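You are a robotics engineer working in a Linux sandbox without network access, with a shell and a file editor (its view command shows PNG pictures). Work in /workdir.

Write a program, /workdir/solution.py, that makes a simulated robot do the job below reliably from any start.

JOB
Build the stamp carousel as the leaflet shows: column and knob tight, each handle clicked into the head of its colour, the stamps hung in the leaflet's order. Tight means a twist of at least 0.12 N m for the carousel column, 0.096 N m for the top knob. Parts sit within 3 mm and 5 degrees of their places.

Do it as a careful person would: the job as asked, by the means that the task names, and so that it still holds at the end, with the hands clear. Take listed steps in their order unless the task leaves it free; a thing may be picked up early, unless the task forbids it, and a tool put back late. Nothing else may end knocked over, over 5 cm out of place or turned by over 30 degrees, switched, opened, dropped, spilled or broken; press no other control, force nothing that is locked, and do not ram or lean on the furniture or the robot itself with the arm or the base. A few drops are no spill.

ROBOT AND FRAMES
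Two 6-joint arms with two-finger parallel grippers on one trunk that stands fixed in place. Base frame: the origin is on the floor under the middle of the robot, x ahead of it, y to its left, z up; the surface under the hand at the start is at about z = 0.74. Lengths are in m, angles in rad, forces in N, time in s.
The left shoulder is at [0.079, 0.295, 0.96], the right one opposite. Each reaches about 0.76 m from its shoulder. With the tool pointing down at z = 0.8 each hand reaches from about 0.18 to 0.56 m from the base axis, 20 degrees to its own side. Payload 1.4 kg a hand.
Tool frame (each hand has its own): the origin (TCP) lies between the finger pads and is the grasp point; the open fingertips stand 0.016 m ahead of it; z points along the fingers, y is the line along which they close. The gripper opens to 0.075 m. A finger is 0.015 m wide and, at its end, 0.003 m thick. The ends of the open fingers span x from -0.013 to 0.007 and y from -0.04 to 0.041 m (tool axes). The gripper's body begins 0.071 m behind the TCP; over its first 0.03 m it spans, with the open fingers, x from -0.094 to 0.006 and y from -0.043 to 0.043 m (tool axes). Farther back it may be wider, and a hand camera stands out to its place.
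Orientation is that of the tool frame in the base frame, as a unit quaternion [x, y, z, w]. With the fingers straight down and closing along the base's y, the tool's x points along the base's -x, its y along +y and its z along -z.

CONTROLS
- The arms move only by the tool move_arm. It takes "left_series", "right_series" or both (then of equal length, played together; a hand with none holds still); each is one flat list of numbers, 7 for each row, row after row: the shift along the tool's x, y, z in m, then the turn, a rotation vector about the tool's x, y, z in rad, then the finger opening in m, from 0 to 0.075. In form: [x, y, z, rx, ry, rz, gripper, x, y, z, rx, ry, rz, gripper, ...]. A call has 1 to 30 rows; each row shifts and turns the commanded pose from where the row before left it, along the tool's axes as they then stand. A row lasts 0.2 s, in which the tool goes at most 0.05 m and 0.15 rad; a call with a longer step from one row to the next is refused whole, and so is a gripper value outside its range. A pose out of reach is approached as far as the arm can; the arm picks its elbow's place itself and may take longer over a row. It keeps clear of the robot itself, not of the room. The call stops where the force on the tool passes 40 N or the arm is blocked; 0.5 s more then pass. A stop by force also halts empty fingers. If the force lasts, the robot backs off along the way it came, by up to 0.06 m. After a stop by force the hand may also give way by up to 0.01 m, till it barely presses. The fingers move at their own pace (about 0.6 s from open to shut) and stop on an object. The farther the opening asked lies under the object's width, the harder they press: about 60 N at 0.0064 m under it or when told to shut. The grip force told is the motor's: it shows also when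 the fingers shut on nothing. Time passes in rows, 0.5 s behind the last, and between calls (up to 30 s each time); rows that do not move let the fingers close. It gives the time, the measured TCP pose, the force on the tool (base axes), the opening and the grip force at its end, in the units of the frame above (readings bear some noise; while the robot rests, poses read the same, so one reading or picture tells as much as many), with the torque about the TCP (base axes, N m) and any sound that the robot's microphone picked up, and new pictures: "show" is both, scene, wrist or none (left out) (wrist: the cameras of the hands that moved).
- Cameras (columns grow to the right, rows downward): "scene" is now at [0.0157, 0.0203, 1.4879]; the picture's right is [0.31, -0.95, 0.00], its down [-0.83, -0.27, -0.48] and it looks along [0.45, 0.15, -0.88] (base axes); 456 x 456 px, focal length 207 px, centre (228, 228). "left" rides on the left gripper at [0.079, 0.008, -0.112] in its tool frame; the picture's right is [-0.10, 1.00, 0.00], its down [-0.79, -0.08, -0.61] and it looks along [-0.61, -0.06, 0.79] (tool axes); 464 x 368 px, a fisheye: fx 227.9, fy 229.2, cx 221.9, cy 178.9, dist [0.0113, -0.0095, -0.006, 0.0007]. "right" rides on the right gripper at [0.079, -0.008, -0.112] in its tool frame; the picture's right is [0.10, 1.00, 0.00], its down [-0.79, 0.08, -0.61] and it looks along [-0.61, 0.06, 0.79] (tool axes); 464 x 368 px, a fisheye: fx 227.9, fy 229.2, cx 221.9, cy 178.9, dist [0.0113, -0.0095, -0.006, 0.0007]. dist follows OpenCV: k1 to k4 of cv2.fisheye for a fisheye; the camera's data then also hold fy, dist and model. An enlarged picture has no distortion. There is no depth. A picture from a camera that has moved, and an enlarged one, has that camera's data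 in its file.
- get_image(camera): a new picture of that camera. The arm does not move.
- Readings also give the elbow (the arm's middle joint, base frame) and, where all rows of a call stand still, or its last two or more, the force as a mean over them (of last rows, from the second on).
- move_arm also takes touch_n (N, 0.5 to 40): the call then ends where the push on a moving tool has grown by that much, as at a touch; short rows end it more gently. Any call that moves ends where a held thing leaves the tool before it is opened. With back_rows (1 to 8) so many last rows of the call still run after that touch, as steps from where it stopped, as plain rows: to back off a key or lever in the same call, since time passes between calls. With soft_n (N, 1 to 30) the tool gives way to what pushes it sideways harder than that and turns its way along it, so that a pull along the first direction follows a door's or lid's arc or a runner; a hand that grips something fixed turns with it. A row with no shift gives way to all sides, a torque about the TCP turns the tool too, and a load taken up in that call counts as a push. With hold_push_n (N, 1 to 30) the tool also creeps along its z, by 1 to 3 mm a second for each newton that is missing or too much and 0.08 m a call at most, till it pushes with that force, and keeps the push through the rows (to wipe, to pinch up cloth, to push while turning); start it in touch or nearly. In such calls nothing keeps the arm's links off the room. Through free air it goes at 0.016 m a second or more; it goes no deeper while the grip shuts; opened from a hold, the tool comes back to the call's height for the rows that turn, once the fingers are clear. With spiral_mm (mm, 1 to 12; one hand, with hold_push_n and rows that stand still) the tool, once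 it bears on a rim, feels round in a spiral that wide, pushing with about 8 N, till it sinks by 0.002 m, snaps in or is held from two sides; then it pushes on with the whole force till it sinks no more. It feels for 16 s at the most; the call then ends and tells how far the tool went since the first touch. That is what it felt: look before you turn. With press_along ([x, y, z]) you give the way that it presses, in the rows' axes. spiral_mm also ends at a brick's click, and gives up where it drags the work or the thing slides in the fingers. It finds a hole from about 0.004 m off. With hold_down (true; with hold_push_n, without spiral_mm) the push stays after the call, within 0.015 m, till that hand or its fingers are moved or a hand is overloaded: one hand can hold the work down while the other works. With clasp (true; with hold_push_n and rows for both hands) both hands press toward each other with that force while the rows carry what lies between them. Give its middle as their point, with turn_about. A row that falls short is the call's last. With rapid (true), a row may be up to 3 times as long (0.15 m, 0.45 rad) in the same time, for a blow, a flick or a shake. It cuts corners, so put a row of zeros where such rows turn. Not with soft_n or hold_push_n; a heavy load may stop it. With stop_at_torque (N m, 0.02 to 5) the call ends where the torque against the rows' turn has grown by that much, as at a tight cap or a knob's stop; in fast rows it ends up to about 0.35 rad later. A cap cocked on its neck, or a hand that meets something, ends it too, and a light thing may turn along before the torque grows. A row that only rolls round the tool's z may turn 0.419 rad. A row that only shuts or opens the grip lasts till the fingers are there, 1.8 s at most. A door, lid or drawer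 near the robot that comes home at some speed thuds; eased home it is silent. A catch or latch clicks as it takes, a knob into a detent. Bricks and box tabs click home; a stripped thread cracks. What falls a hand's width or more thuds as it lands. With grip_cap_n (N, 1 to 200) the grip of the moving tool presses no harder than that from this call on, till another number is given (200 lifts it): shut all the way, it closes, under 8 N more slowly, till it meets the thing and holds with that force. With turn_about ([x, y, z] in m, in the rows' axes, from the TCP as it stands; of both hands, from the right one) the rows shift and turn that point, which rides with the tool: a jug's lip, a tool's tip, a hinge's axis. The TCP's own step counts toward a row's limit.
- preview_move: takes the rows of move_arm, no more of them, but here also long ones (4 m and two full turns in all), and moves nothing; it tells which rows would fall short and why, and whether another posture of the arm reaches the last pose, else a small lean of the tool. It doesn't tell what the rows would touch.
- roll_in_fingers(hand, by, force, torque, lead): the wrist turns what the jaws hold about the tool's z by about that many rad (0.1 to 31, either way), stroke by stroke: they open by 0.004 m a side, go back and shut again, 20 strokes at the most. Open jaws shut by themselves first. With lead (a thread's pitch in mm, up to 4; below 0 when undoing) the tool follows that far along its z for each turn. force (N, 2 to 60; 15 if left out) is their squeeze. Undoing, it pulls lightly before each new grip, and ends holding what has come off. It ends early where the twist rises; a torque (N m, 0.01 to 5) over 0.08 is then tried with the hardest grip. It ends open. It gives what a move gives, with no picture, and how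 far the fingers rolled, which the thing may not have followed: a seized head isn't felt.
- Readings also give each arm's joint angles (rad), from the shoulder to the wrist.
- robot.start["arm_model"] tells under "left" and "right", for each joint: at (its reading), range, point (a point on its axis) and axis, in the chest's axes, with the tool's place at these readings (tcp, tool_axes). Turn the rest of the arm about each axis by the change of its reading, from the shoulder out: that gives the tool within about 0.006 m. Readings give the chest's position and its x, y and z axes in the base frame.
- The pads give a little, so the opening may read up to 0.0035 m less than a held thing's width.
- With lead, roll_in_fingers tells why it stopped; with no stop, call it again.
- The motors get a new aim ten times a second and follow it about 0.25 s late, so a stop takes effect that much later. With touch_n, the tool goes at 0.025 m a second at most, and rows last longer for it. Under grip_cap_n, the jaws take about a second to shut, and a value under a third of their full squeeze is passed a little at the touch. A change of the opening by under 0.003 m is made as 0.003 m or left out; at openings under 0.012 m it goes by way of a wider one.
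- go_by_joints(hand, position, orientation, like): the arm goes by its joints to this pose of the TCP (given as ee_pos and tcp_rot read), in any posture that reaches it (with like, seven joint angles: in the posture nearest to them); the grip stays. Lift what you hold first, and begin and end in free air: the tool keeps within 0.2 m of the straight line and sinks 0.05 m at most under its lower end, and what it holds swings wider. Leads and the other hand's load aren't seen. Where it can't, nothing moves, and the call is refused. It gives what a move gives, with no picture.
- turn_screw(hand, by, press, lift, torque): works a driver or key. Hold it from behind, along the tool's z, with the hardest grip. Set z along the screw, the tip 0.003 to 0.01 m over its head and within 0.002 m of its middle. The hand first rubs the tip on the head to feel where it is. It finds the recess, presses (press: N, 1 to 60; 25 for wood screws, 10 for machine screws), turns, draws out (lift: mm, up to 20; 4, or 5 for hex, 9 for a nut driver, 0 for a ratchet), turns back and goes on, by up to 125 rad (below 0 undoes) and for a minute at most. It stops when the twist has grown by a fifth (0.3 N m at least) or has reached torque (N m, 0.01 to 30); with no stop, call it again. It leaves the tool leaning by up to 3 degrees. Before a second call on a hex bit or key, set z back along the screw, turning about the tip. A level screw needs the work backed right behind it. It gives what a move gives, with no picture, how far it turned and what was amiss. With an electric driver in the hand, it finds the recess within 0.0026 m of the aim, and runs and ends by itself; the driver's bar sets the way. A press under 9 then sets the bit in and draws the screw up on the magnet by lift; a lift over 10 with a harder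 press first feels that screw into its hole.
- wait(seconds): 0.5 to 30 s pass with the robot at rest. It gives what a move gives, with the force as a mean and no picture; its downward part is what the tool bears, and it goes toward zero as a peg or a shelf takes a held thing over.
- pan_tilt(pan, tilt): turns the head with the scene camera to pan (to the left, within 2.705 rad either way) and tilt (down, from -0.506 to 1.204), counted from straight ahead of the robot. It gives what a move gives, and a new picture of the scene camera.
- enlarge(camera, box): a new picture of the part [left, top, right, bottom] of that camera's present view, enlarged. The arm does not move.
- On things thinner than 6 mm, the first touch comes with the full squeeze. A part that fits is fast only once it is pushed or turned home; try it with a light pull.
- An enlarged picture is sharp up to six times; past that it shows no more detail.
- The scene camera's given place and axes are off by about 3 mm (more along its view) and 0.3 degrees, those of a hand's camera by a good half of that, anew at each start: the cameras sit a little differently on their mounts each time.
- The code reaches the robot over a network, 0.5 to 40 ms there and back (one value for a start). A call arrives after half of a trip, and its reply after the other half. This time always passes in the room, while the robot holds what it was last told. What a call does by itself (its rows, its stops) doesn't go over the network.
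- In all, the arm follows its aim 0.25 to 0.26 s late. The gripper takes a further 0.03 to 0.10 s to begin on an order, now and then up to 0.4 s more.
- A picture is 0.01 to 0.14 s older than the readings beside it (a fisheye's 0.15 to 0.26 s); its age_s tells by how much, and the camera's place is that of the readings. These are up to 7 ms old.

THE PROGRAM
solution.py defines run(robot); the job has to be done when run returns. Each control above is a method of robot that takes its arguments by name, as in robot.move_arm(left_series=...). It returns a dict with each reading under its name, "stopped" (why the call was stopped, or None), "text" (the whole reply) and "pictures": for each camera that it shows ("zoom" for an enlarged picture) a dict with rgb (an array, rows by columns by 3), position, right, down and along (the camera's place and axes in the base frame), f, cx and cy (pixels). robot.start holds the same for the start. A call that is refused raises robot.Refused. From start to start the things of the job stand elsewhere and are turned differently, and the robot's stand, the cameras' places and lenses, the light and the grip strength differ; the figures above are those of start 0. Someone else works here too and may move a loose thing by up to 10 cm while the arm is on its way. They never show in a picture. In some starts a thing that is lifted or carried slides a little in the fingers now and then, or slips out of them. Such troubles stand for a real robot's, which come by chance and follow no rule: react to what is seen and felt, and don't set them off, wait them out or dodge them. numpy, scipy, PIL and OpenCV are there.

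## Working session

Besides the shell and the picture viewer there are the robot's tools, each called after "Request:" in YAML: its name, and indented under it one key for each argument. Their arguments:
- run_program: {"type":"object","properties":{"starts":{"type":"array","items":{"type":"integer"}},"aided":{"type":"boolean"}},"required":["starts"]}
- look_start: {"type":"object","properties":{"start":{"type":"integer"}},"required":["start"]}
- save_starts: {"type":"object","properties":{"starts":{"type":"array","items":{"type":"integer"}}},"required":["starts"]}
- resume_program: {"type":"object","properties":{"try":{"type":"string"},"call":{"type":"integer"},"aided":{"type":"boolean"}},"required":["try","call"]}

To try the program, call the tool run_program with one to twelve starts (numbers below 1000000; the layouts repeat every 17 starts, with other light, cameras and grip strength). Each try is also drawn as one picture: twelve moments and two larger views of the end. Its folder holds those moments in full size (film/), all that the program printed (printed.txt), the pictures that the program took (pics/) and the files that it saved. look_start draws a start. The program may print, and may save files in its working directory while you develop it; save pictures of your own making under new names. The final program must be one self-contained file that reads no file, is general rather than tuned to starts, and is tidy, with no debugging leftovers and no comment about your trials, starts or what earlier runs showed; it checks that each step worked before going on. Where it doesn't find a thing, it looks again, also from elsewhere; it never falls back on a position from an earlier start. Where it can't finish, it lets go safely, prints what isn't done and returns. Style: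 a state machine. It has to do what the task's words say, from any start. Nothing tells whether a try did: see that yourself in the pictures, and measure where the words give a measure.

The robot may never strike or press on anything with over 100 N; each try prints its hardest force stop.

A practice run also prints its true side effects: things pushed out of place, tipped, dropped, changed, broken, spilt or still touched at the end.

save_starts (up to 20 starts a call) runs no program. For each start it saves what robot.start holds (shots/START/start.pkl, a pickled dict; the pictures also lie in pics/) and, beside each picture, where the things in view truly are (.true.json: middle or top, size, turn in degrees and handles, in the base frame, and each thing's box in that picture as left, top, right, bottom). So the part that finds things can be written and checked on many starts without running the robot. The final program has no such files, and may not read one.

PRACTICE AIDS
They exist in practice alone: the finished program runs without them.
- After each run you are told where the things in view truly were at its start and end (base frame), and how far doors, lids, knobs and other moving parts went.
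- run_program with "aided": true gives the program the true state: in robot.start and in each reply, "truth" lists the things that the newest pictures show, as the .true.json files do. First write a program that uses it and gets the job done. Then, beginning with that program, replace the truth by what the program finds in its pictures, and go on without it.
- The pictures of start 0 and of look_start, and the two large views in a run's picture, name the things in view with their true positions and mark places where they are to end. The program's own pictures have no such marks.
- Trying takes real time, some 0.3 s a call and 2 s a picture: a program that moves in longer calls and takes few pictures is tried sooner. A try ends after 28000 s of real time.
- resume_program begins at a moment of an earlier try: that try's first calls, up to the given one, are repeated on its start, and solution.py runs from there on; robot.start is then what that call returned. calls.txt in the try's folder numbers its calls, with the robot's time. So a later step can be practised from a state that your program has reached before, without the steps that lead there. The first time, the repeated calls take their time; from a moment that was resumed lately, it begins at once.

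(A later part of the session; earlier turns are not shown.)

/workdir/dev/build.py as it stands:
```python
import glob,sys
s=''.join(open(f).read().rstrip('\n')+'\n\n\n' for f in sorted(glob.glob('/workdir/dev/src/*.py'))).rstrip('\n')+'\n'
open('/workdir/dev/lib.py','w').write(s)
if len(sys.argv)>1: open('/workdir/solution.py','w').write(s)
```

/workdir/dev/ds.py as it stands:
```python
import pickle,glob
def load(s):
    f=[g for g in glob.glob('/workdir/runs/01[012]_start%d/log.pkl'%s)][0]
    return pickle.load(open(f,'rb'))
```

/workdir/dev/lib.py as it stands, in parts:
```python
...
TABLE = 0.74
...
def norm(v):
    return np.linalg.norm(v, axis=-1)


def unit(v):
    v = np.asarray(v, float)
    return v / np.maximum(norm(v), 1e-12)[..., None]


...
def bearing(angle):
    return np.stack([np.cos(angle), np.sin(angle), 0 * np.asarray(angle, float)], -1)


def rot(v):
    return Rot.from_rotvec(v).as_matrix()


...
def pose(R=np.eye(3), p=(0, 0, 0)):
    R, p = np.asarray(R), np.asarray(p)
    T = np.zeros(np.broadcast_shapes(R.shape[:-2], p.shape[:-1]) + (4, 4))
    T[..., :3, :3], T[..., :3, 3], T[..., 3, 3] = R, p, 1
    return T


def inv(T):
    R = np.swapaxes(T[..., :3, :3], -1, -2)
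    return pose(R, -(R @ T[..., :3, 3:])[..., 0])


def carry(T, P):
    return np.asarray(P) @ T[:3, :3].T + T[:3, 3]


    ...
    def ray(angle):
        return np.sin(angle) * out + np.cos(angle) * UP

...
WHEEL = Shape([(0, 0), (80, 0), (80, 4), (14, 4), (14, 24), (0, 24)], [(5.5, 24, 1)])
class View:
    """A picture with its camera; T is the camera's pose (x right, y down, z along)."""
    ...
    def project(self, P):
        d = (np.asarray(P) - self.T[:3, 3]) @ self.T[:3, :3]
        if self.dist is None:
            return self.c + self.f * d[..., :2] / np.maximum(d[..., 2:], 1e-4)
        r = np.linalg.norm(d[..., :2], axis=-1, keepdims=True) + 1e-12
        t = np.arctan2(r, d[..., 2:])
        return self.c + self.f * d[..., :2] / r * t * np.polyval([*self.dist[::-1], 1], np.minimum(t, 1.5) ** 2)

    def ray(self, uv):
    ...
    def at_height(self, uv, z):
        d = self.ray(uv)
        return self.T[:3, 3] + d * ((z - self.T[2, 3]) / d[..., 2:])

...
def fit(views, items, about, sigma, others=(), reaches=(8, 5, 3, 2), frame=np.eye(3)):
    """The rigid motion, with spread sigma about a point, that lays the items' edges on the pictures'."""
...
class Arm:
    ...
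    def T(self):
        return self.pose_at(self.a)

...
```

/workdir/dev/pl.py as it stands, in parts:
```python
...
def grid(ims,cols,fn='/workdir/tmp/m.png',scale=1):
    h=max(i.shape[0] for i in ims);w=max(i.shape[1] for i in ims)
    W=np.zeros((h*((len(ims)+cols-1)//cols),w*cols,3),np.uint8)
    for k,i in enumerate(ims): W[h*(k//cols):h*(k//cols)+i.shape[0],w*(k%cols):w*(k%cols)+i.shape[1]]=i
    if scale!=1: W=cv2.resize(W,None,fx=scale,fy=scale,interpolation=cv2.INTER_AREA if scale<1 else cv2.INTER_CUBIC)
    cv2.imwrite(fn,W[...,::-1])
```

View /workdir/tmp/m.png

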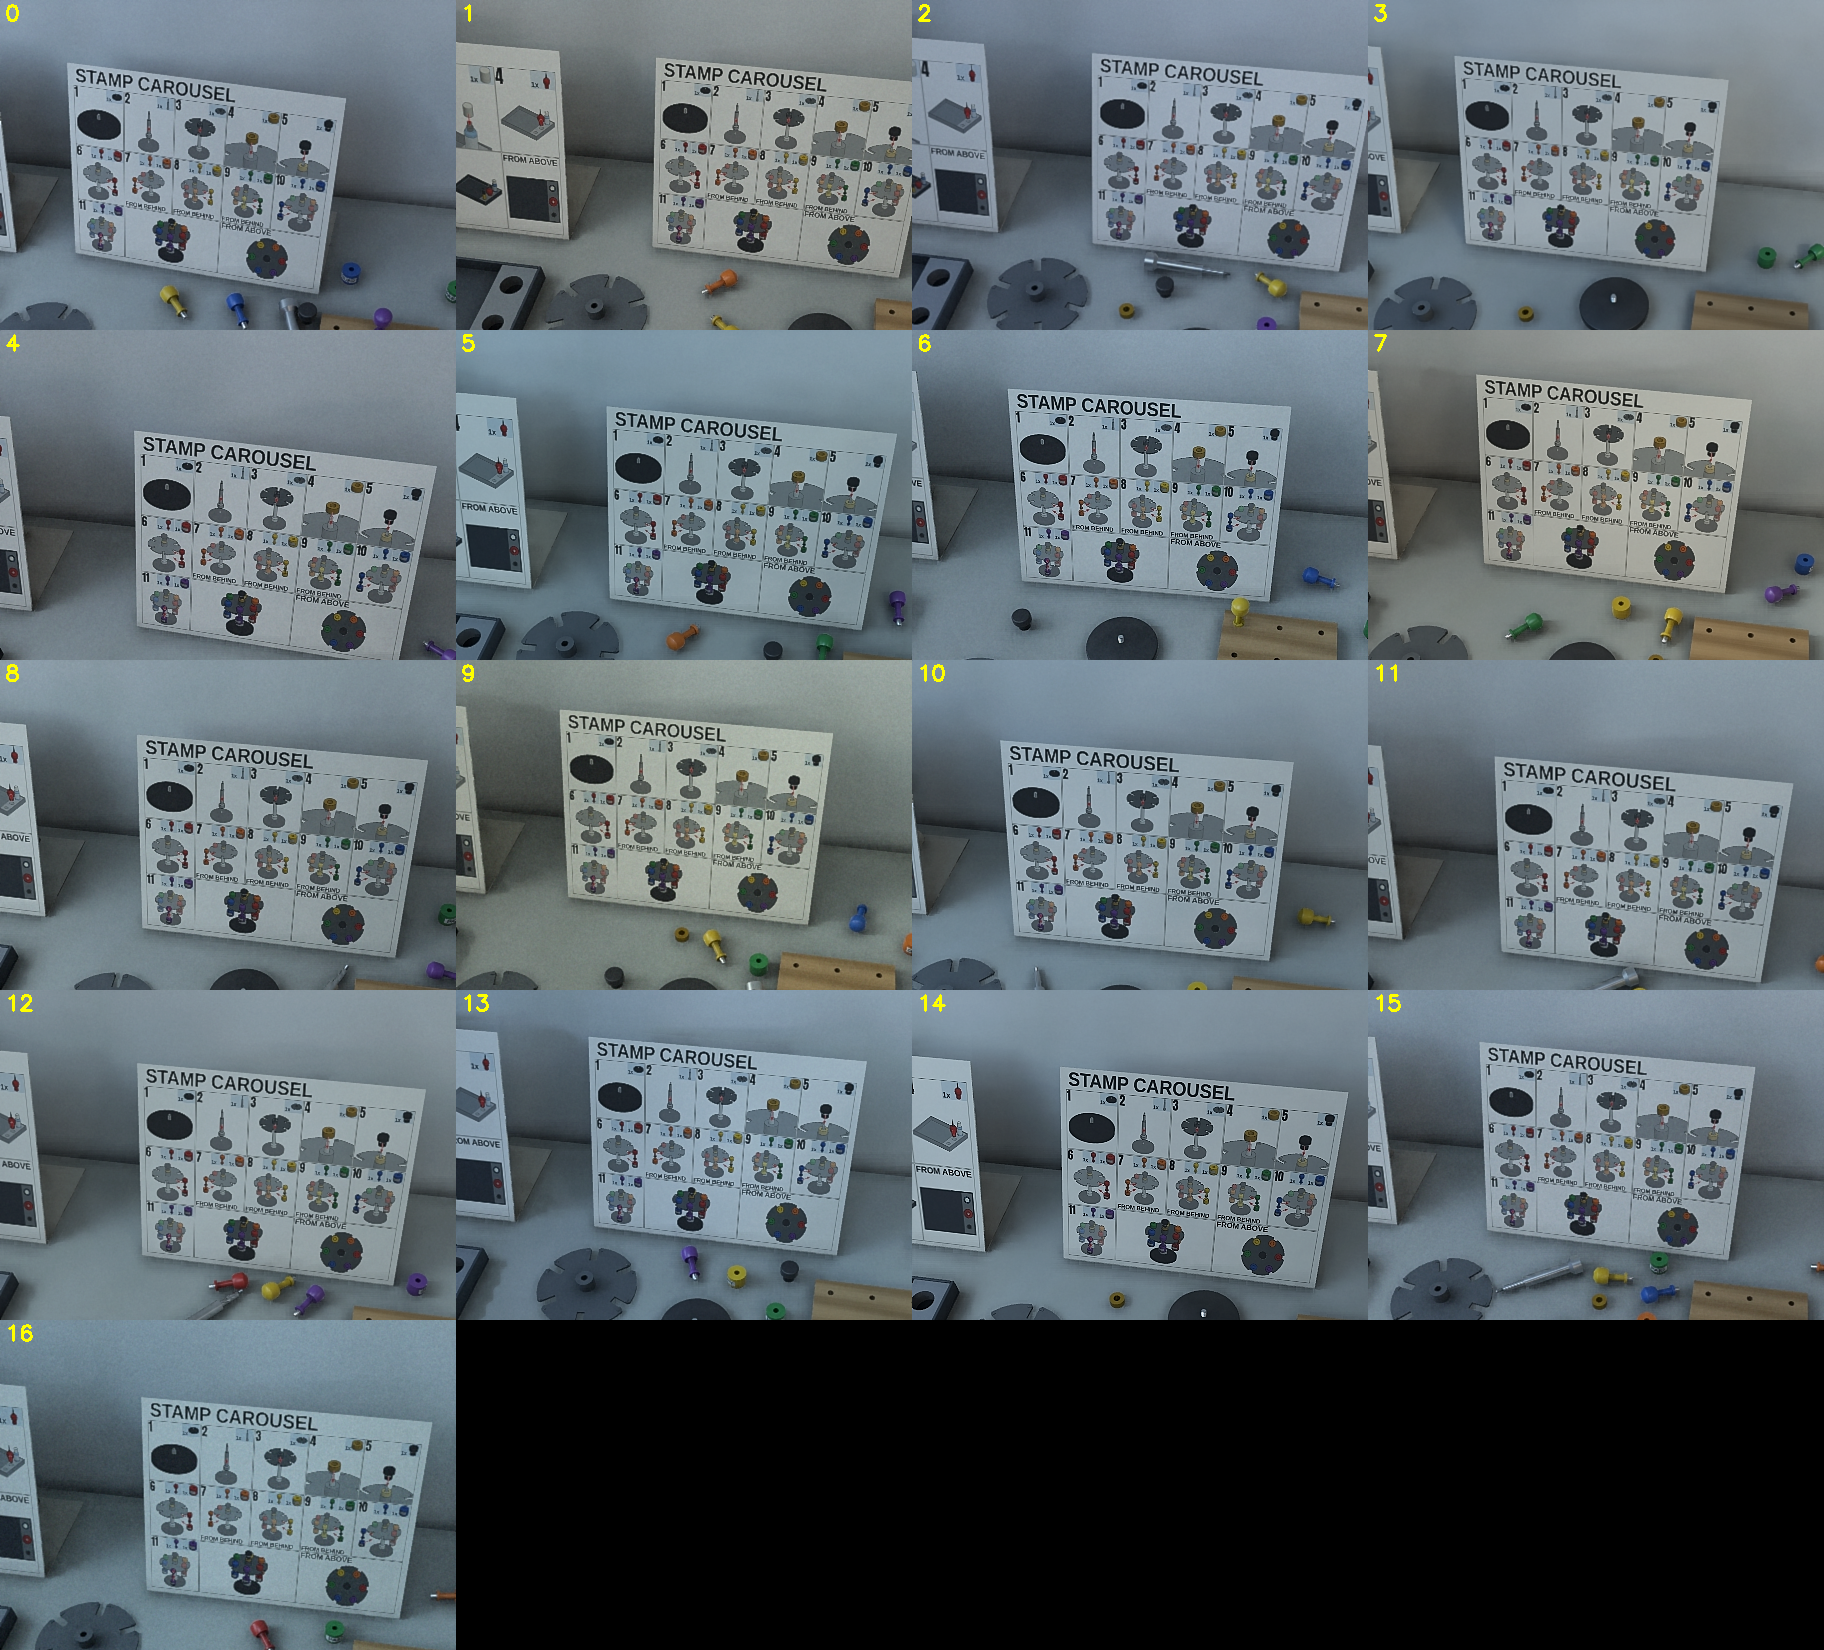

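```bash
cd /workdir
cat > dev/src/25_finding.py <<'E'
# ---------------------------------------------------------------- finding the parts

class Plan(View):
    """Pictures of the scene camera joined into one that looks straight down."""

    PIXEL, NEAR, FAR = 0.00075, np.array([0.1, -0.5]), np.array([0.86, 0.62])

    def __init__(self, views):
        eye = views[0].T[:3, 3]
        height, width = ((self.FAR - self.NEAR) / self.PIXEL).astype(int)
        cy, cx = (self.FAR - eye[:2]) / self.PIXEL
        picture = dict(right=(0, -1, 0), down=(-1, 0, 0), along=(0, 0, -1), position=eye, cx=cx, cy=cy,
                       f=(eye[2] - TABLE - 0.012) / self.PIXEL, rgb=np.zeros((height, width, 3), np.uint8))
        super().__init__(picture)
        total, weight = 0, 1e-9
        for view in views:
            corners = np.float32([(0, 0), (width, 0), (width, height), (0, height)])
            warp = cv2.getPerspectiveTransform(corners, view.project(self.at_height(corners, TABLE)).astype(np.float32))
            inside = np.pad(np.ones(view.size[::-1] - 2, np.uint8), 1)
            share = (cv2.distanceTransform(inside, cv2.DIST_L1, 3) * (view.f[0] / 1000) ** 3)[..., None]
            layer = cv2.warpPerspective(np.dstack([view.rgb * share, share]).astype(np.float32), warp, (width, height),
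                                        flags=cv2.INTER_LINEAR | cv2.WARP_INVERSE_MAP)
            total, weight = total + layer[..., :3], weight + layer[..., 3:]
        super().__init__({**picture, 'rgb': total / weight})
E
cd dev; python3 build.py; cat > t.py <<'E'
from lib import *; from ds import *; from pl import *
import sys,time
ims=[]
for s in map(int,sys.argv[1:]):
    L=load(s); t=time.time(); P=Plan([View(p) for p in L if p['tag'] in('wide','map','leaflet')]); print(time.time()-t)
    g=np.median(P.rgb[350:750,300:1100].reshape(-1,3),0)
    im=np.clip(P.rgb*(140/g),0,255).astype(np.uint8); cv2.putText(im,str(s),(5,60),0,2,(255,255,0),3); ims.append(im)
grid(ims,3,scale=.42)
E
python3 t.py 0 1 2 3 4 5 6 7 8 | tail -1
```

```text
0.24029064178466797
```

View /workdir/tmp/m.png

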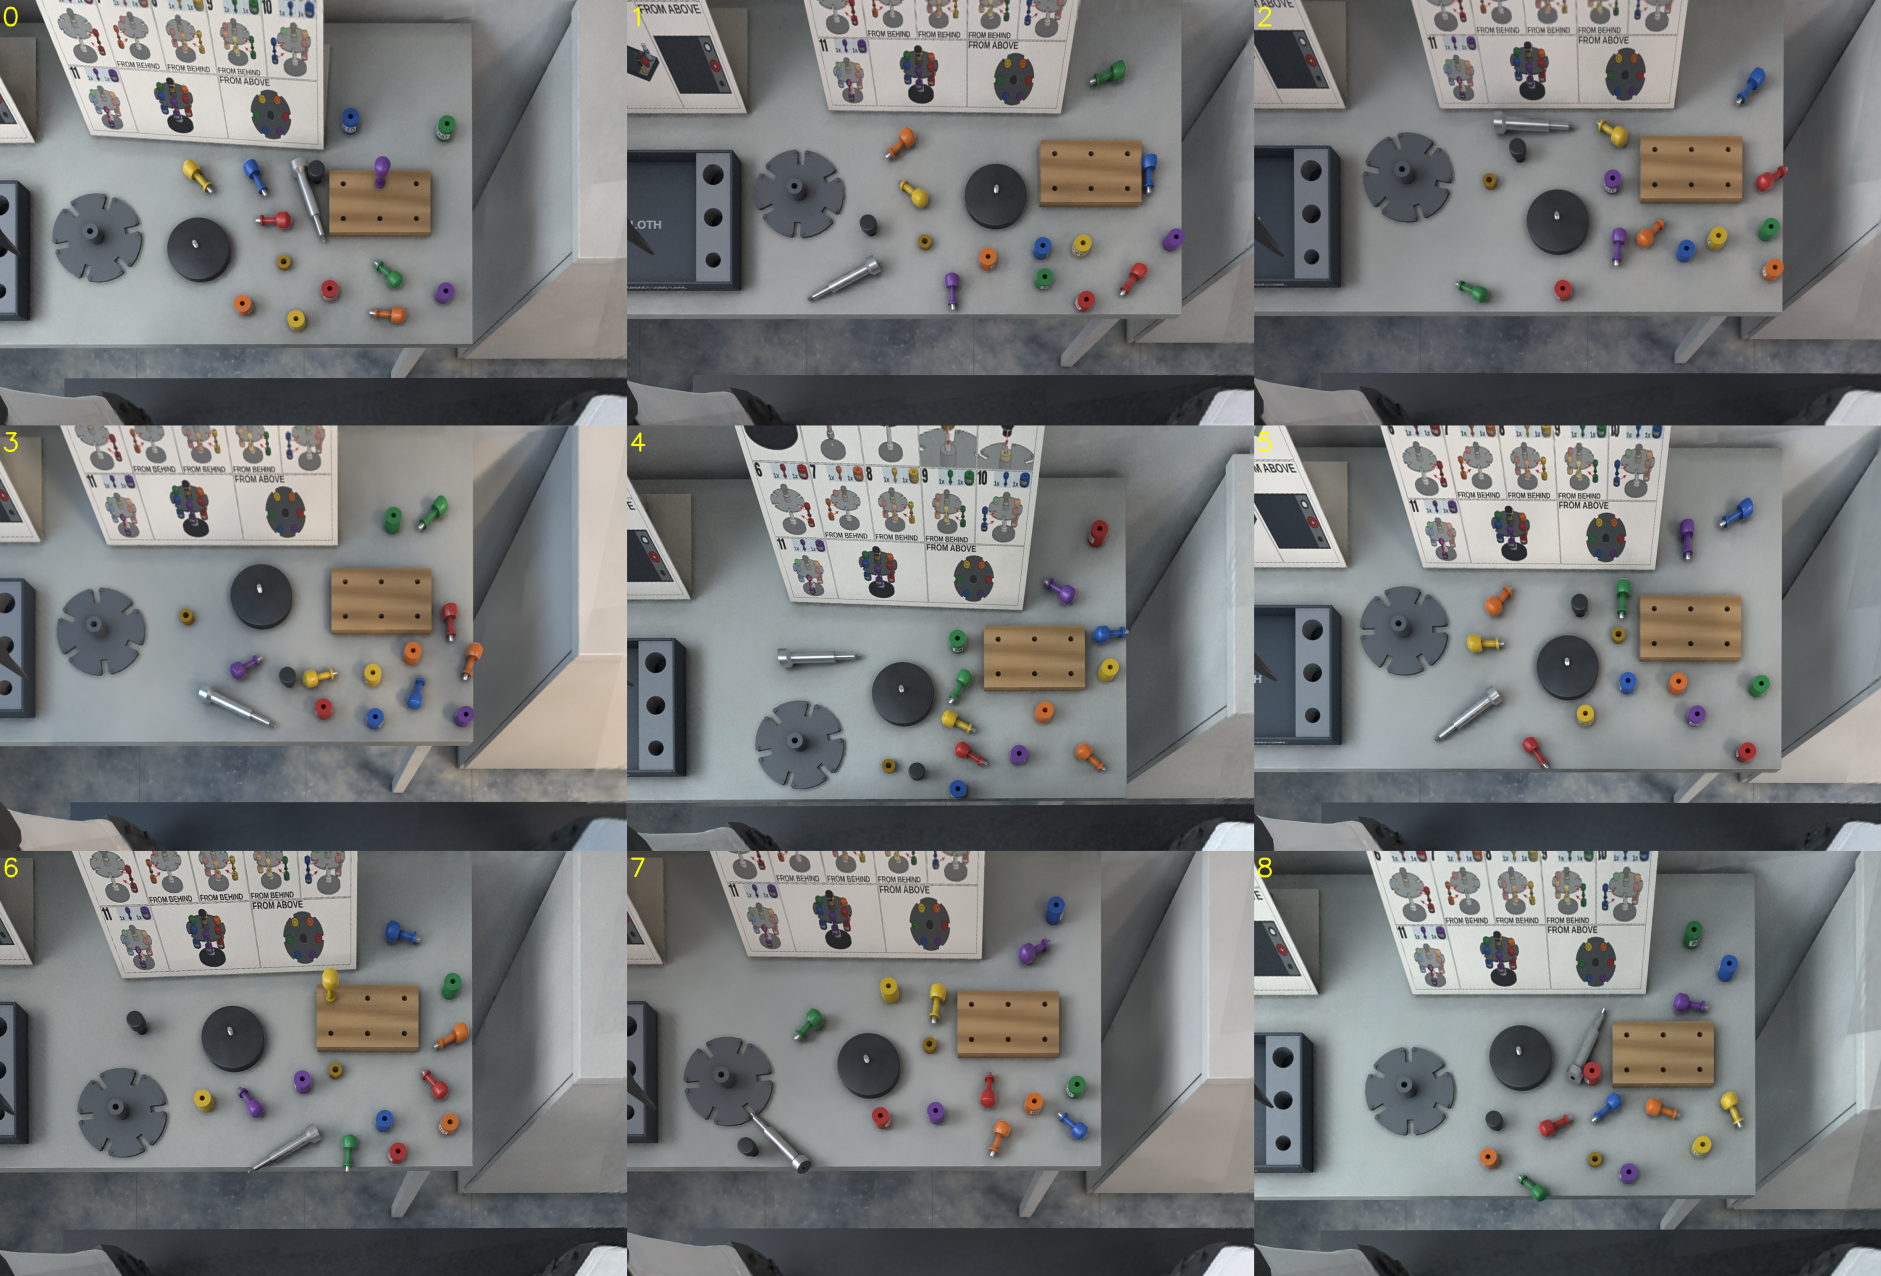

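```bash
cd /workdir/dev; python3 t.py 9 10 11 12 13 14 15 16 | tail -1; python3 -c "
import json,glob
for s in range(17):
    seen=set()
    for f in glob.glob('/workdir/shots/%d/pics/*scene*.true.json'%s):
        j=json.load(open(f)); j=j if isinstance(j,list) else j.get('things',j)
        for t in j:
            if ('handle' in t['name'] and t['tilt']!=83) or ('column' in t['name'] and t['tilt']!=94) or (('head' in t['name'] or 'knob' in t['name'] or 'collar' in t['name']) and t['tilt']) or ('handle' in t['name'] and t['centre'][2]>.755): print(s,t['name'],t['centre'],t['yaw'],t['tilt'])
"
```

```text
0.25064539909362793
6 stamp handle [0.592, 0.025, 0.778] -90.0 0
6 stamp handle [0.319, -0.005, 0.752] 124.0 82
10 stamp handle [0.256, 0.162, 0.748] -142.0 69
13 carousel column [0.338, 0.237, 0.749] 97.0 90
14 stamp handle [0.254, -0.178, 0.747] -148.0 67
```

View /workdir/tmp/m.png

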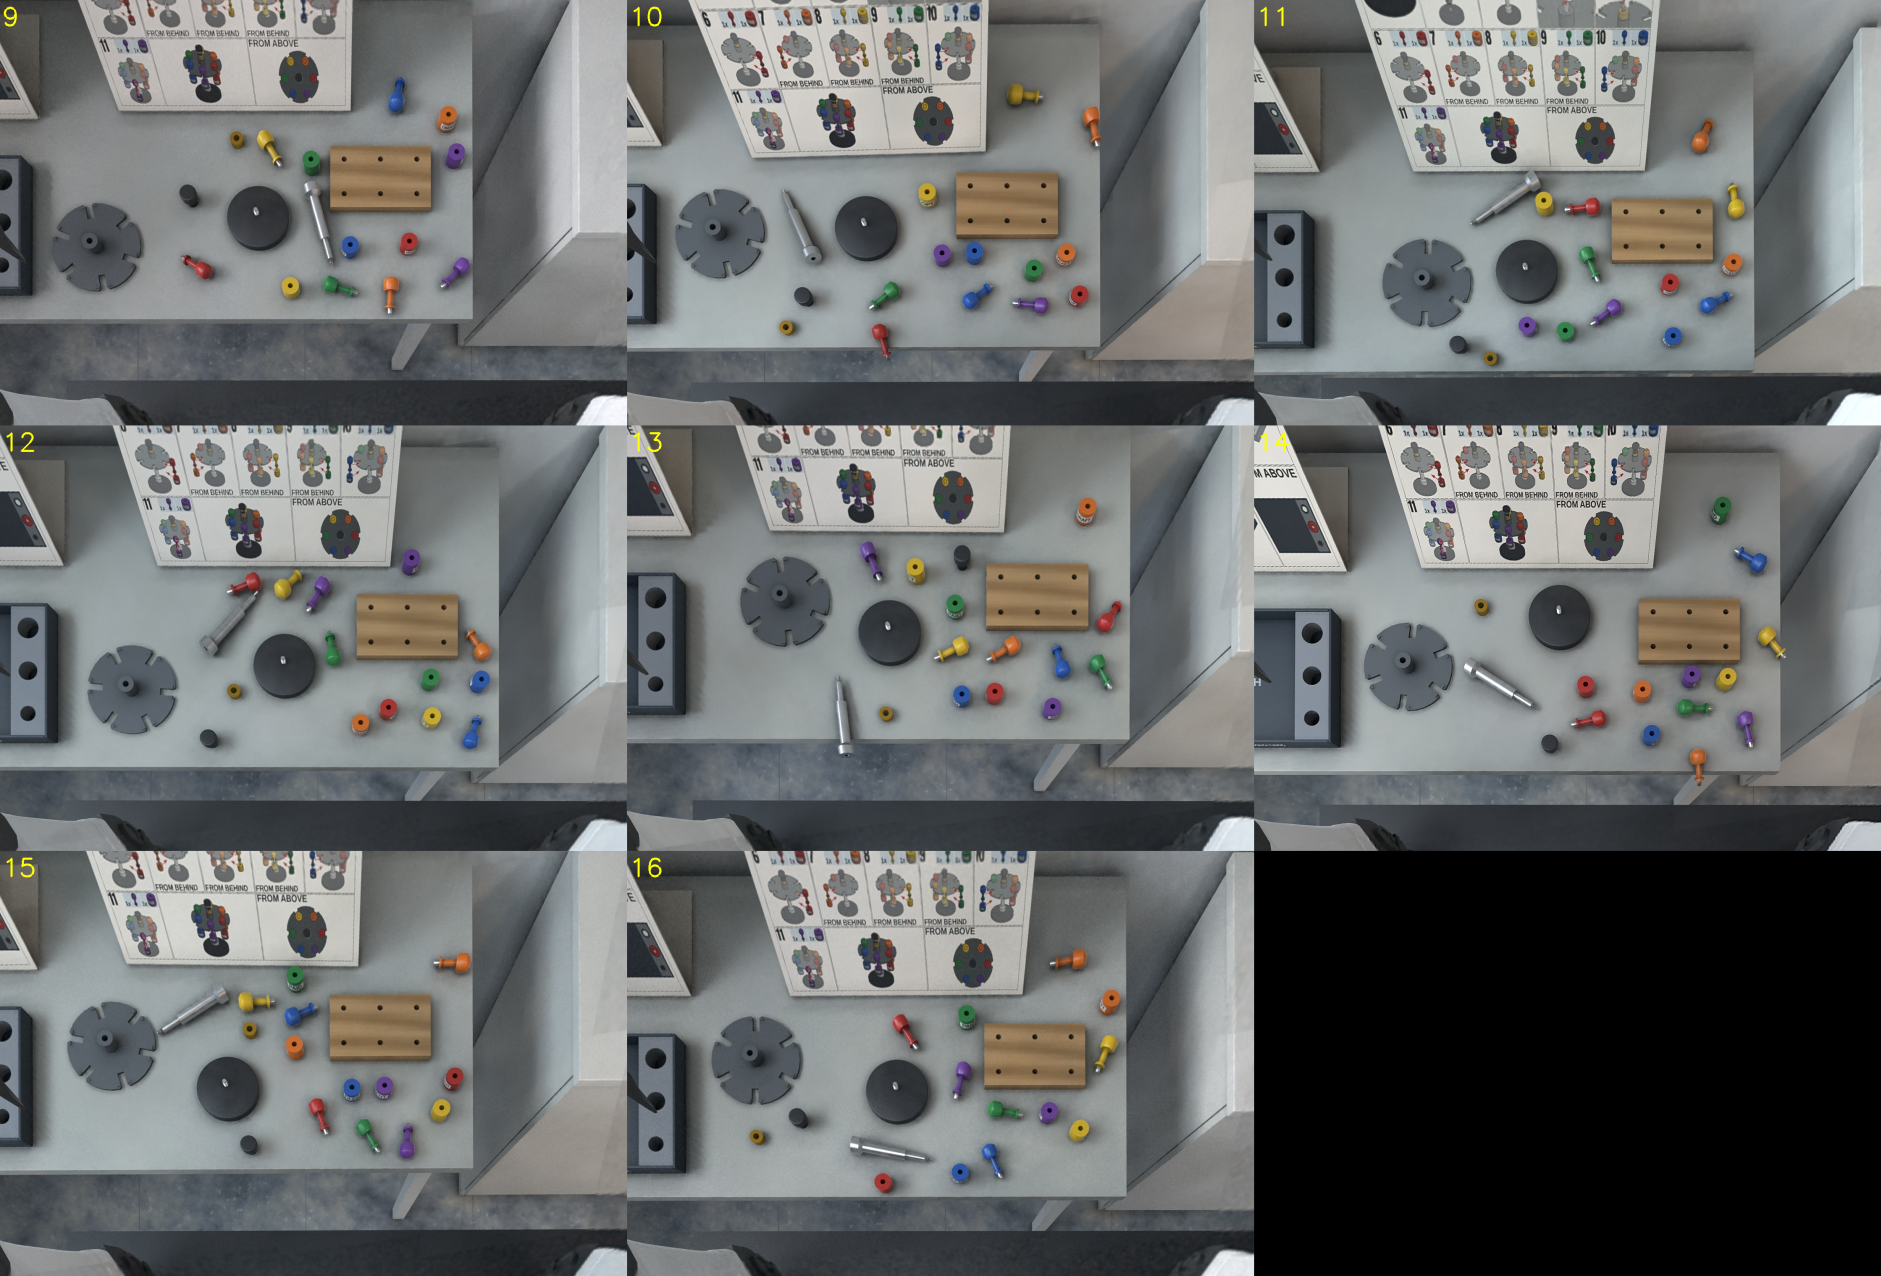

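```bash
cd /workdir/dev; cat > t.py <<'E'
from lib import *; from ds import *; from pl import *
np.set_printoptions(precision=3,suppress=True,linewidth=170)
L=load(0); v=View([p for p in L if p['tag']=='leaflet'][0])
uv=np.array([(68,63),(346,98),(319,293),(76,252)],float)
B=v.at_height(uv[2:],.742);print(B,norm(B[0]-B[1]))
u=unit(B[0]-B[1])
for k,b in ((0,B[1]),(1,B[0])):
    r=v.ray(uv[k]);t=((b-v.T[:3,3])@u)/(r@u);P=v.T[:3,3]+t*r;print(P,P-b,norm(P-b))
from scipy.optimize import least_squares
def f(x):
    R=rot([0,0,x[2]]);P=np.array([(np.sin(x[3])*x[5],x[4]/2,np.cos(x[3])*x[5]),(np.sin(x[3])*x[5],-x[4]/2,np.cos(x[3])*x[5]),(0,-x[4]/2,0),(0,x[4]/2,0)])@R.T+[x[0],x[1],.742]
    return (v.project(P)-uv).ravel()
r=least_squares(f,[.6,.2,0,.3,.42,.3]);print(r.x,r.fun)
x=r.x;R=rot([0,0,x[2]])
a,b=np.meshgrid(np.arange(-230,230,.5)/1000,np.arange(320,-20,-.5)/1000)
P=np.stack([np.sin(x[3])*b,-a,np.cos(x[3])*b],-1)@R.T+[x[0],x[1],.742]
q=v.project(P).astype(np.float32);im=cv2.remap(v.rgb,q[...,0],q[...,1],cv2.INTER_CUBIC)
ims=[im]
# hue statistics
H=np.full((680,920,3),255,np.uint8)
for s in range(17):
    L=load(s);P=Plan([View(p) for p in L if p['tag'] in('wide','map','leaflet')])
    g=np.median(P.rgb[350:750,300:1100].reshape(-1,3),0)
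    c=cv2.GaussianBlur((P.rgb/g).astype(np.float32),(0,0),1.5)[400:800:5,300:1150:5].reshape(-1,3)
    hsv=cv2.cvtColor(c[None],cv2.COLOR_RGB2HSV)[0]
    k=hsv[:,1]>.1
    H[(670-hsv[k,1]*660).astype(int),(((hsv[k,0]+40)%360)*2.5).astype(int)]=np.clip(c[k]*130,0,255)
for h in range(-40,320,20): cv2.putText(H,str(h),(int((h+40)*2.5),675),0,.4,(0,0,0))
grid([im,H],2)
E
python3 t.py
```

```text
[[0.602 0.041 0.742]
 [0.628 0.462 0.742]] 0.4223636679803345
[0.78  0.453 1.   ] [ 0.152 -0.009  0.258] 0.2999763844071389
[0.744 0.032 1.008] [ 0.142 -0.009  0.266] 0.3014083561665789
[ 0.615  0.252 -0.06   0.534  0.422  0.3  ] [-0.036 -0.01   0.244  0.046 -0.262 -0.16   0.022  0.125]
```

View /workdir/tmp/m.png

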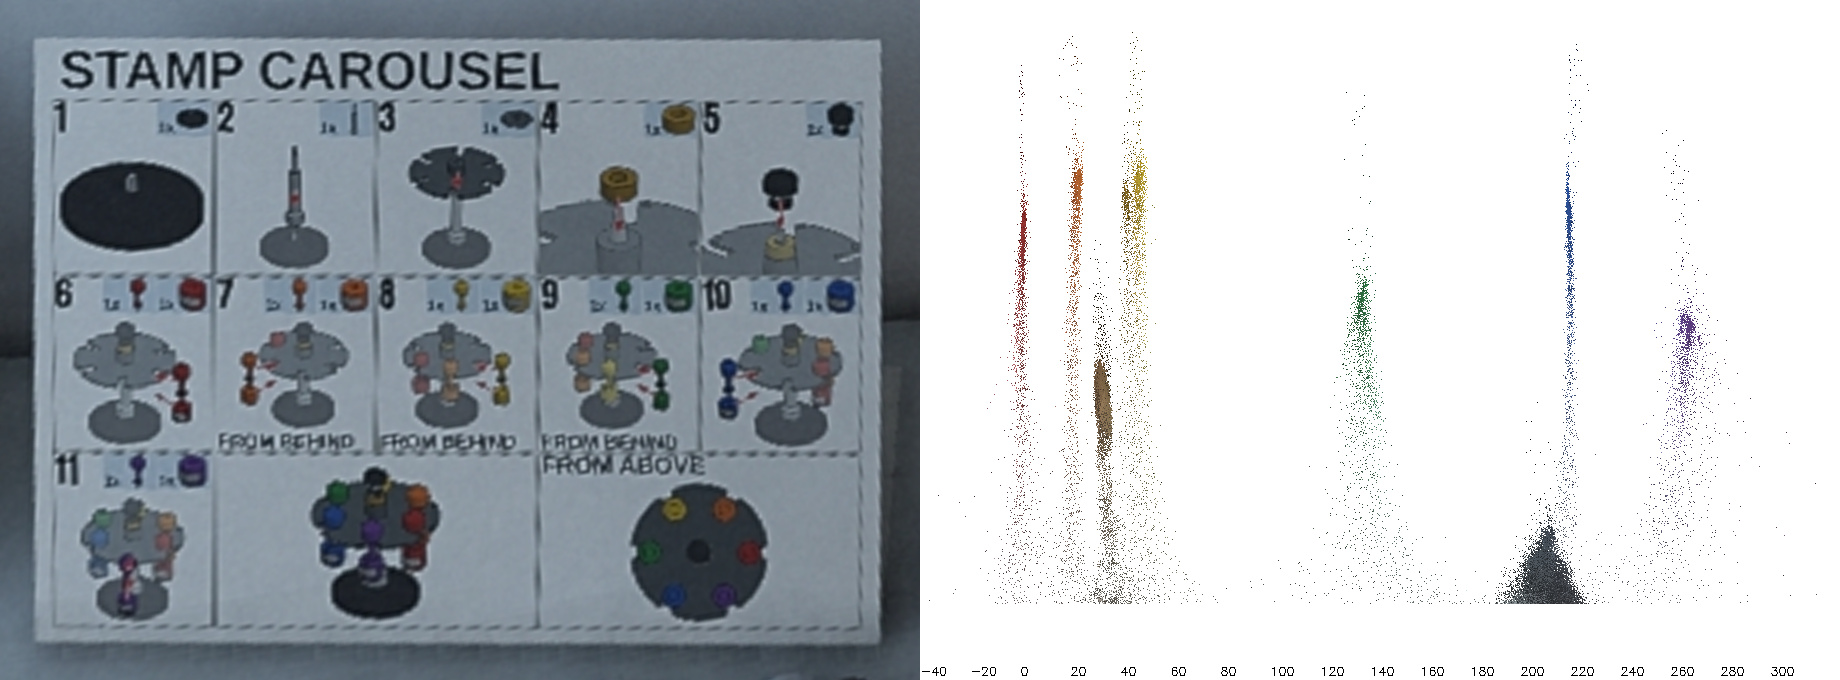

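```bash
cd /workdir/dev; cat > t.py <<'E'
from lib import *; from ds import *; from pl import *
import pickle
L=pickle.load(open('/workdir/runs/008_start1/log.pkl','rb'))
print(type(L),len(L), [ (i,p.get('tag'),p.get('name')) for i,p in enumerate(L)][:80] if isinstance(L[0],dict) else L[0][:2])
print(L[0].keys())
I=pickle.load(open('/workdir/tmp/init.pkl','rb'));print(type(I), list(I)[:5] if isinstance(I,dict) else I[:1])
E
python3 t.py 2>&1 | cut -c1-2500
```

```text
<class 'list'> 36 [(0, 'handle', None), (1, 'handle', None), (2, 'handle', None), (3, 'handle', None), (4, 'head', None), (5, 'head', None), (6, 'head', None), (7, 'head', None), (8, 'foot', None), (9, 'foot', None), (10, 'foot', None), (11, 'foot', None), (12, 'wheel', None), (13, 'wheel', None), (14, 'wheel', None), (15, 'wheel', None), (16, 'column', None), (17, 'column', None), (18, 'column', None), (19, 'column', None), (20, 'knob', None), (21, 'knob', None), (22, 'knob', None), (23, 'knob', None), (24, 'collar', None), (25, 'collar', None), (26, 'collar', None), (27, 'collar', None), (28, 'handle', None), (29, 'foot', None), (30, 'wheel', None), (31, 'column', None), (32, 'knob', None), (33, 'grip', None), (34, 'grip', None), (35, 'grip', None)]
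dict_keys(['position', 'right', 'down', 'along', 'f', 'cx', 'cy', 'fy', 'dist', 'model', 'age_s', 'rgb', 'tag', 'q', 'cmd', 'hand', 'truth'])
<class 'list'> [('handle', {'position': array([ 0.2637, -0.2972,  0.9431]), 'right': array([-0.1457,  0.9893,  0.0023]), 'down': array([0.7752, 0.1128, 0.6216]), 'along': array([ 0.6147,  0.0924, -0.7833]), 'f': 795.3, 'cx': 236.6, 'cy': 421.2, 'age_s': 0.218, 'rgb': array([[[112, 129, 134],
        [114, 130, 135],
        [115, 132, 138],
        ...,
        [ 80,  97, 106],
        [ 79,  95, 105],
        [ 80,  95, 106]],

       [[108, 126, 130],
        [110, 128, 133],
        [113, 129, 135],
        ...,
        [ 81,  98, 108],
        [ 81,  96, 106],
        [ 80,  95, 105]],

       [[108, 125, 130],
        [109, 127, 131],
        [111, 128, 134],
        ...,
        [ 80,  97, 107],
        [ 81,  97, 107],
        [ 80,  95, 106]],

       ...,

       [[ 43,  50,  55],
        [ 45,  53,  56],
        [ 43,  52,  54],
        ...,
        [ 34,  39,  40],
        [ 34,  39,  41],
        [ 33,  37,  39]],

       [[ 43,  50,  54],
        [ 44,  52,  55],
        [ 44,  52,  55],
        ...,
        [ 34,  38,  39],
        [ 34,  38,  40],
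        [ 34,  38,  40]],

       [[ 42,  50,  54],
        [ 44,  52,  55],
        [ 45,  53,  56],
        ...,
        [ 35,  38,  41],
        [ 35,  39,  41],
        [ 36,  40,  42]]], shape=(464, 464, 3), dtype=uint8), 'tag': 'handle', 'q': {'left': array([ 0.47660739,  0.09774493,  1.72533495,  1.32818278,  0.00762179,
       -0.46637652]), 'right': array([ 0.05048145,  0.35667729,  2.01925054,  0.7546861 ,  0.00317566,
       -0.00210063])}, 'cmd': {'left': array([ 0.47660739,  0.09774493,  1.72533495,  1.32818278,  0.00762179,
       -0.46637652]), 'right': array([0.04411523, 0.37060433, 2.02526754, 0.74572078, 0.        ,
       0.0097048 ])}, 'hand': 'right', 'truth': None}, array([[ 0.13969737,  0.56820519,  0.81094236,  0.33723093],
       [-0.05820971,  0.82226913, -0.56611404, -0.26019316],
       [-0.9884818 ,  0.03187992,  0.14794389,  0.74209877],
       [ 0.        ,  0.        ,  0.        ,  1.        ]]))]
```

```bash
cd /workdir/dev; cat > t.py <<'E'
from lib import *; from ds import *; from pl import *
import pickle
L=pickle.load(open('/workdir/runs/008_start1/log.pkl','rb'))
ims=[np.clip(L[i]['rgb']*1.5,0,255).astype(np.uint8) for i in (12,13,14,15,30,0,4,8,16,17,20,24)]
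grid(ims,4,scale=1)
E
python3 t.py
```

```text
(no output)
```

View /workdir/tmp/m.png

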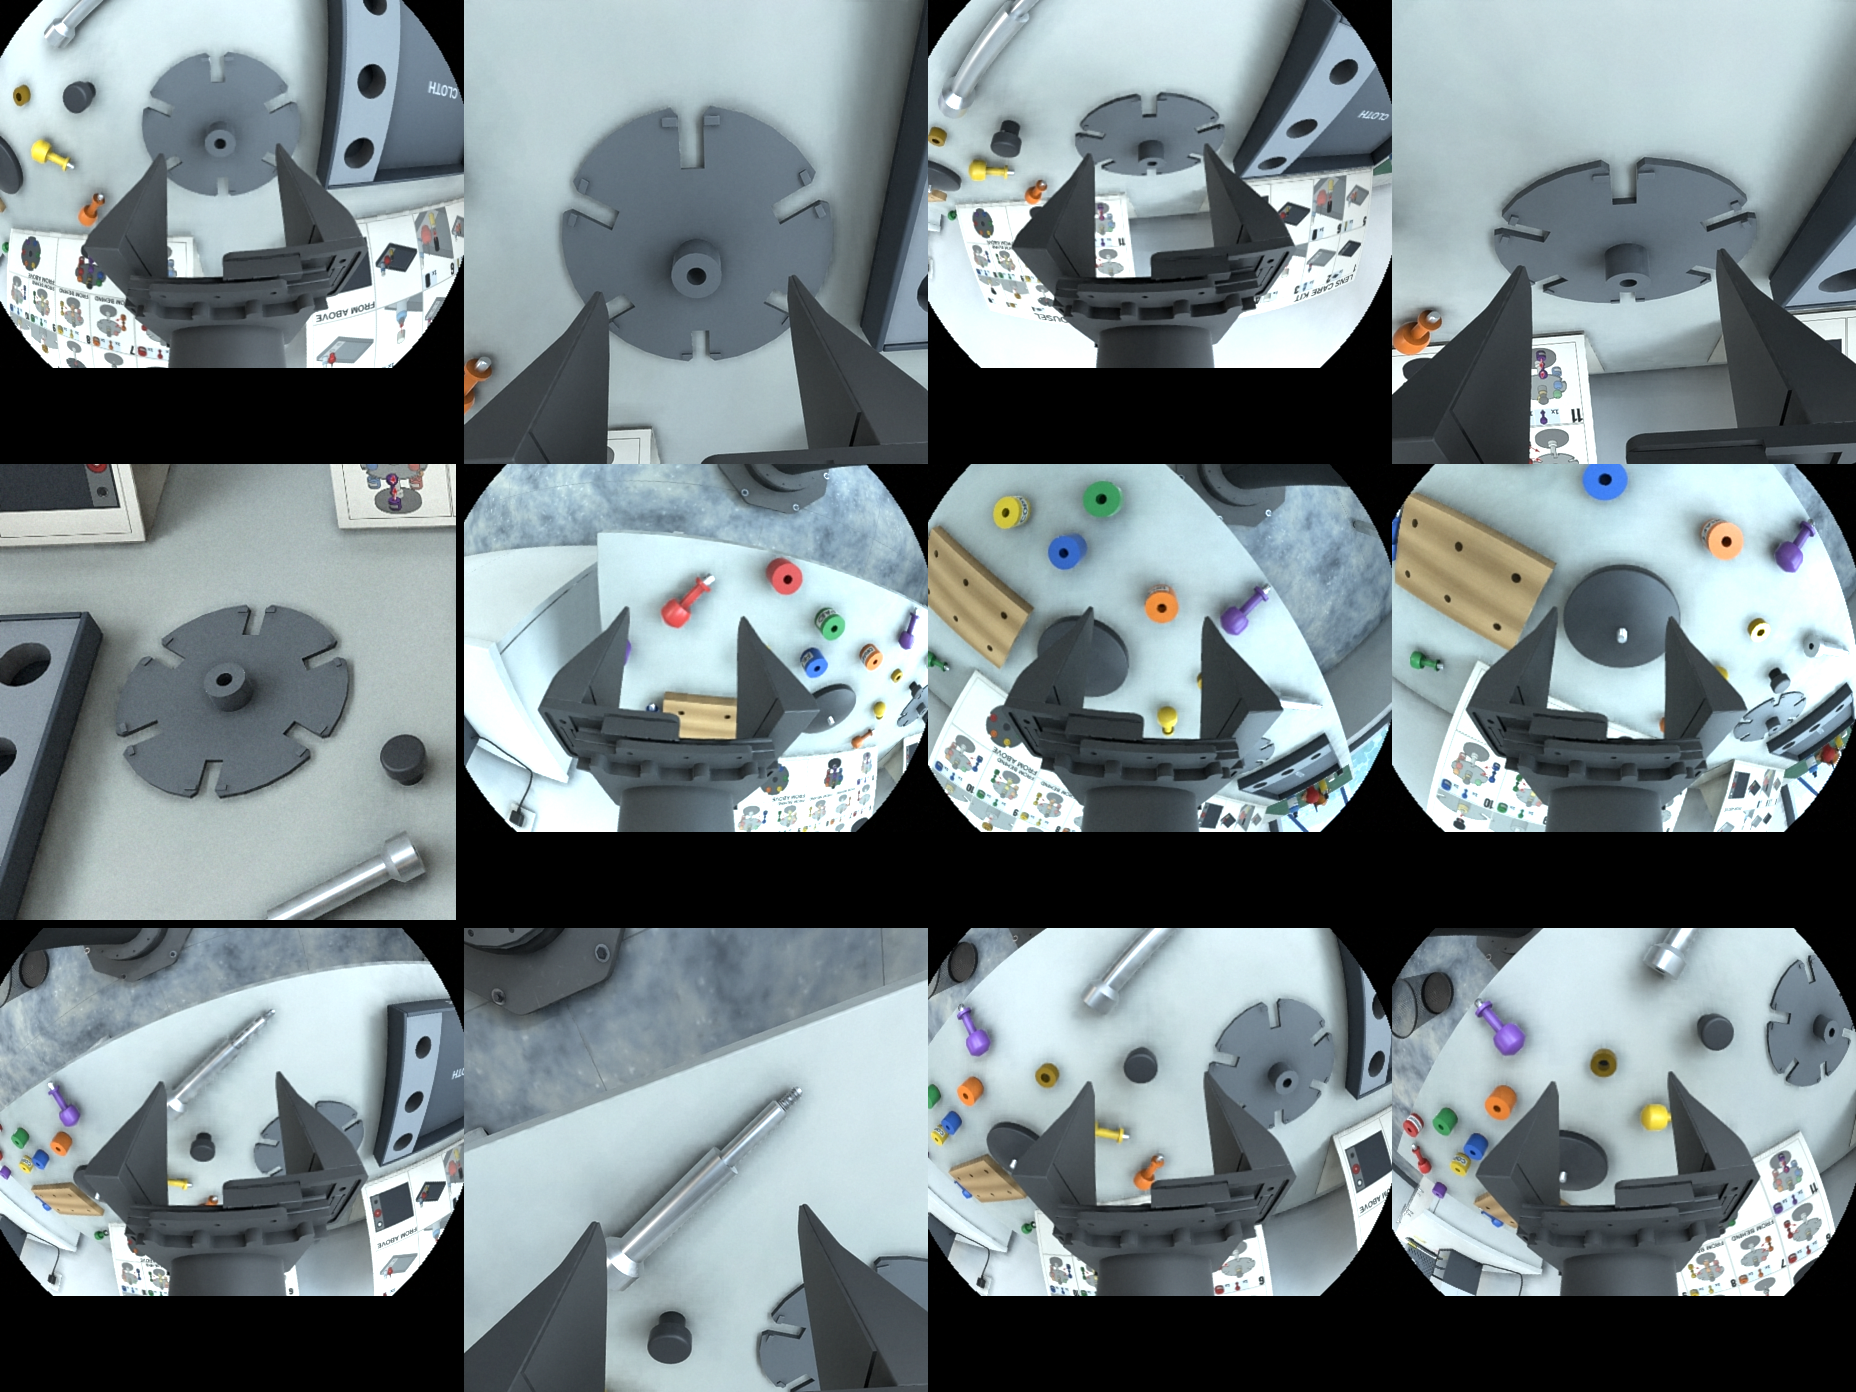

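```bash
cd /workdir/dev; cat > t.py <<'E'
from lib import *; from ds import *; from pl import *
import pickle
np.set_printoptions(precision=4,suppress=True,linewidth=170)
L=pickle.load(open('/workdir/runs/008_start1/log.pkl','rb'))
ims=[]
for i,hub in ((13,(696-464,275)),(15,(1628-1392,283))):
    v=View(L[i]); c=v.at_height(hub,.764); T=pose(p=[c[0],c[1],.74])
    M,s,H=fit([v],[(WHEEL,T)],T[:3,3],[.01]*3+[.05,.05,1e-4],reaches=(20,15,12,8,5,3,2,2)); T=M@T; print(s)
    a,b=np.meshgrid(np.arange(-30,30,.1)/1000,np.arange(90,40,-.1)/1000)
    d=v.at_height((692-464,140) if i==13 else (1624-1392,183),T[2,3]+.004)-T[:3,3]; d=T[:3,:3].T@d; ang=np.arctan2(d[1],d[0])
    P=carry(T,b[...,None]*bearing(ang)+a[...,None]*bearing(ang-np.pi/2)+[0,0,.004])
    q=v.project(P).astype(np.float32);im=np.clip(cv2.remap(v.rgb,q[...,0],q[...,1],cv2.INTER_CUBIC)*1.7,0,255).astype(np.uint8)
    for r in range(40,91,5): cv2.putText(im,str(r),(0,int((90-r)*10)+4),0,.4,(255,0,0)); im[min(499,(90-r)*10),20::6]=(255,0,0)
    for r in range(-25,30,5): im[::6,(r+30)*10]=(255,0,0)
    print(carry(inv(T),v.T[:3,3]),ang)
    ims.append(im)
grid(ims,2,scale=1.3)
E
python3 t.py
```

```text
0.8095238095238095
[-0.0963  0.01    0.2086] 3.097937435340495
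0.8
[-0.2126  0.0028  0.1243] 3.1060648218218856
```

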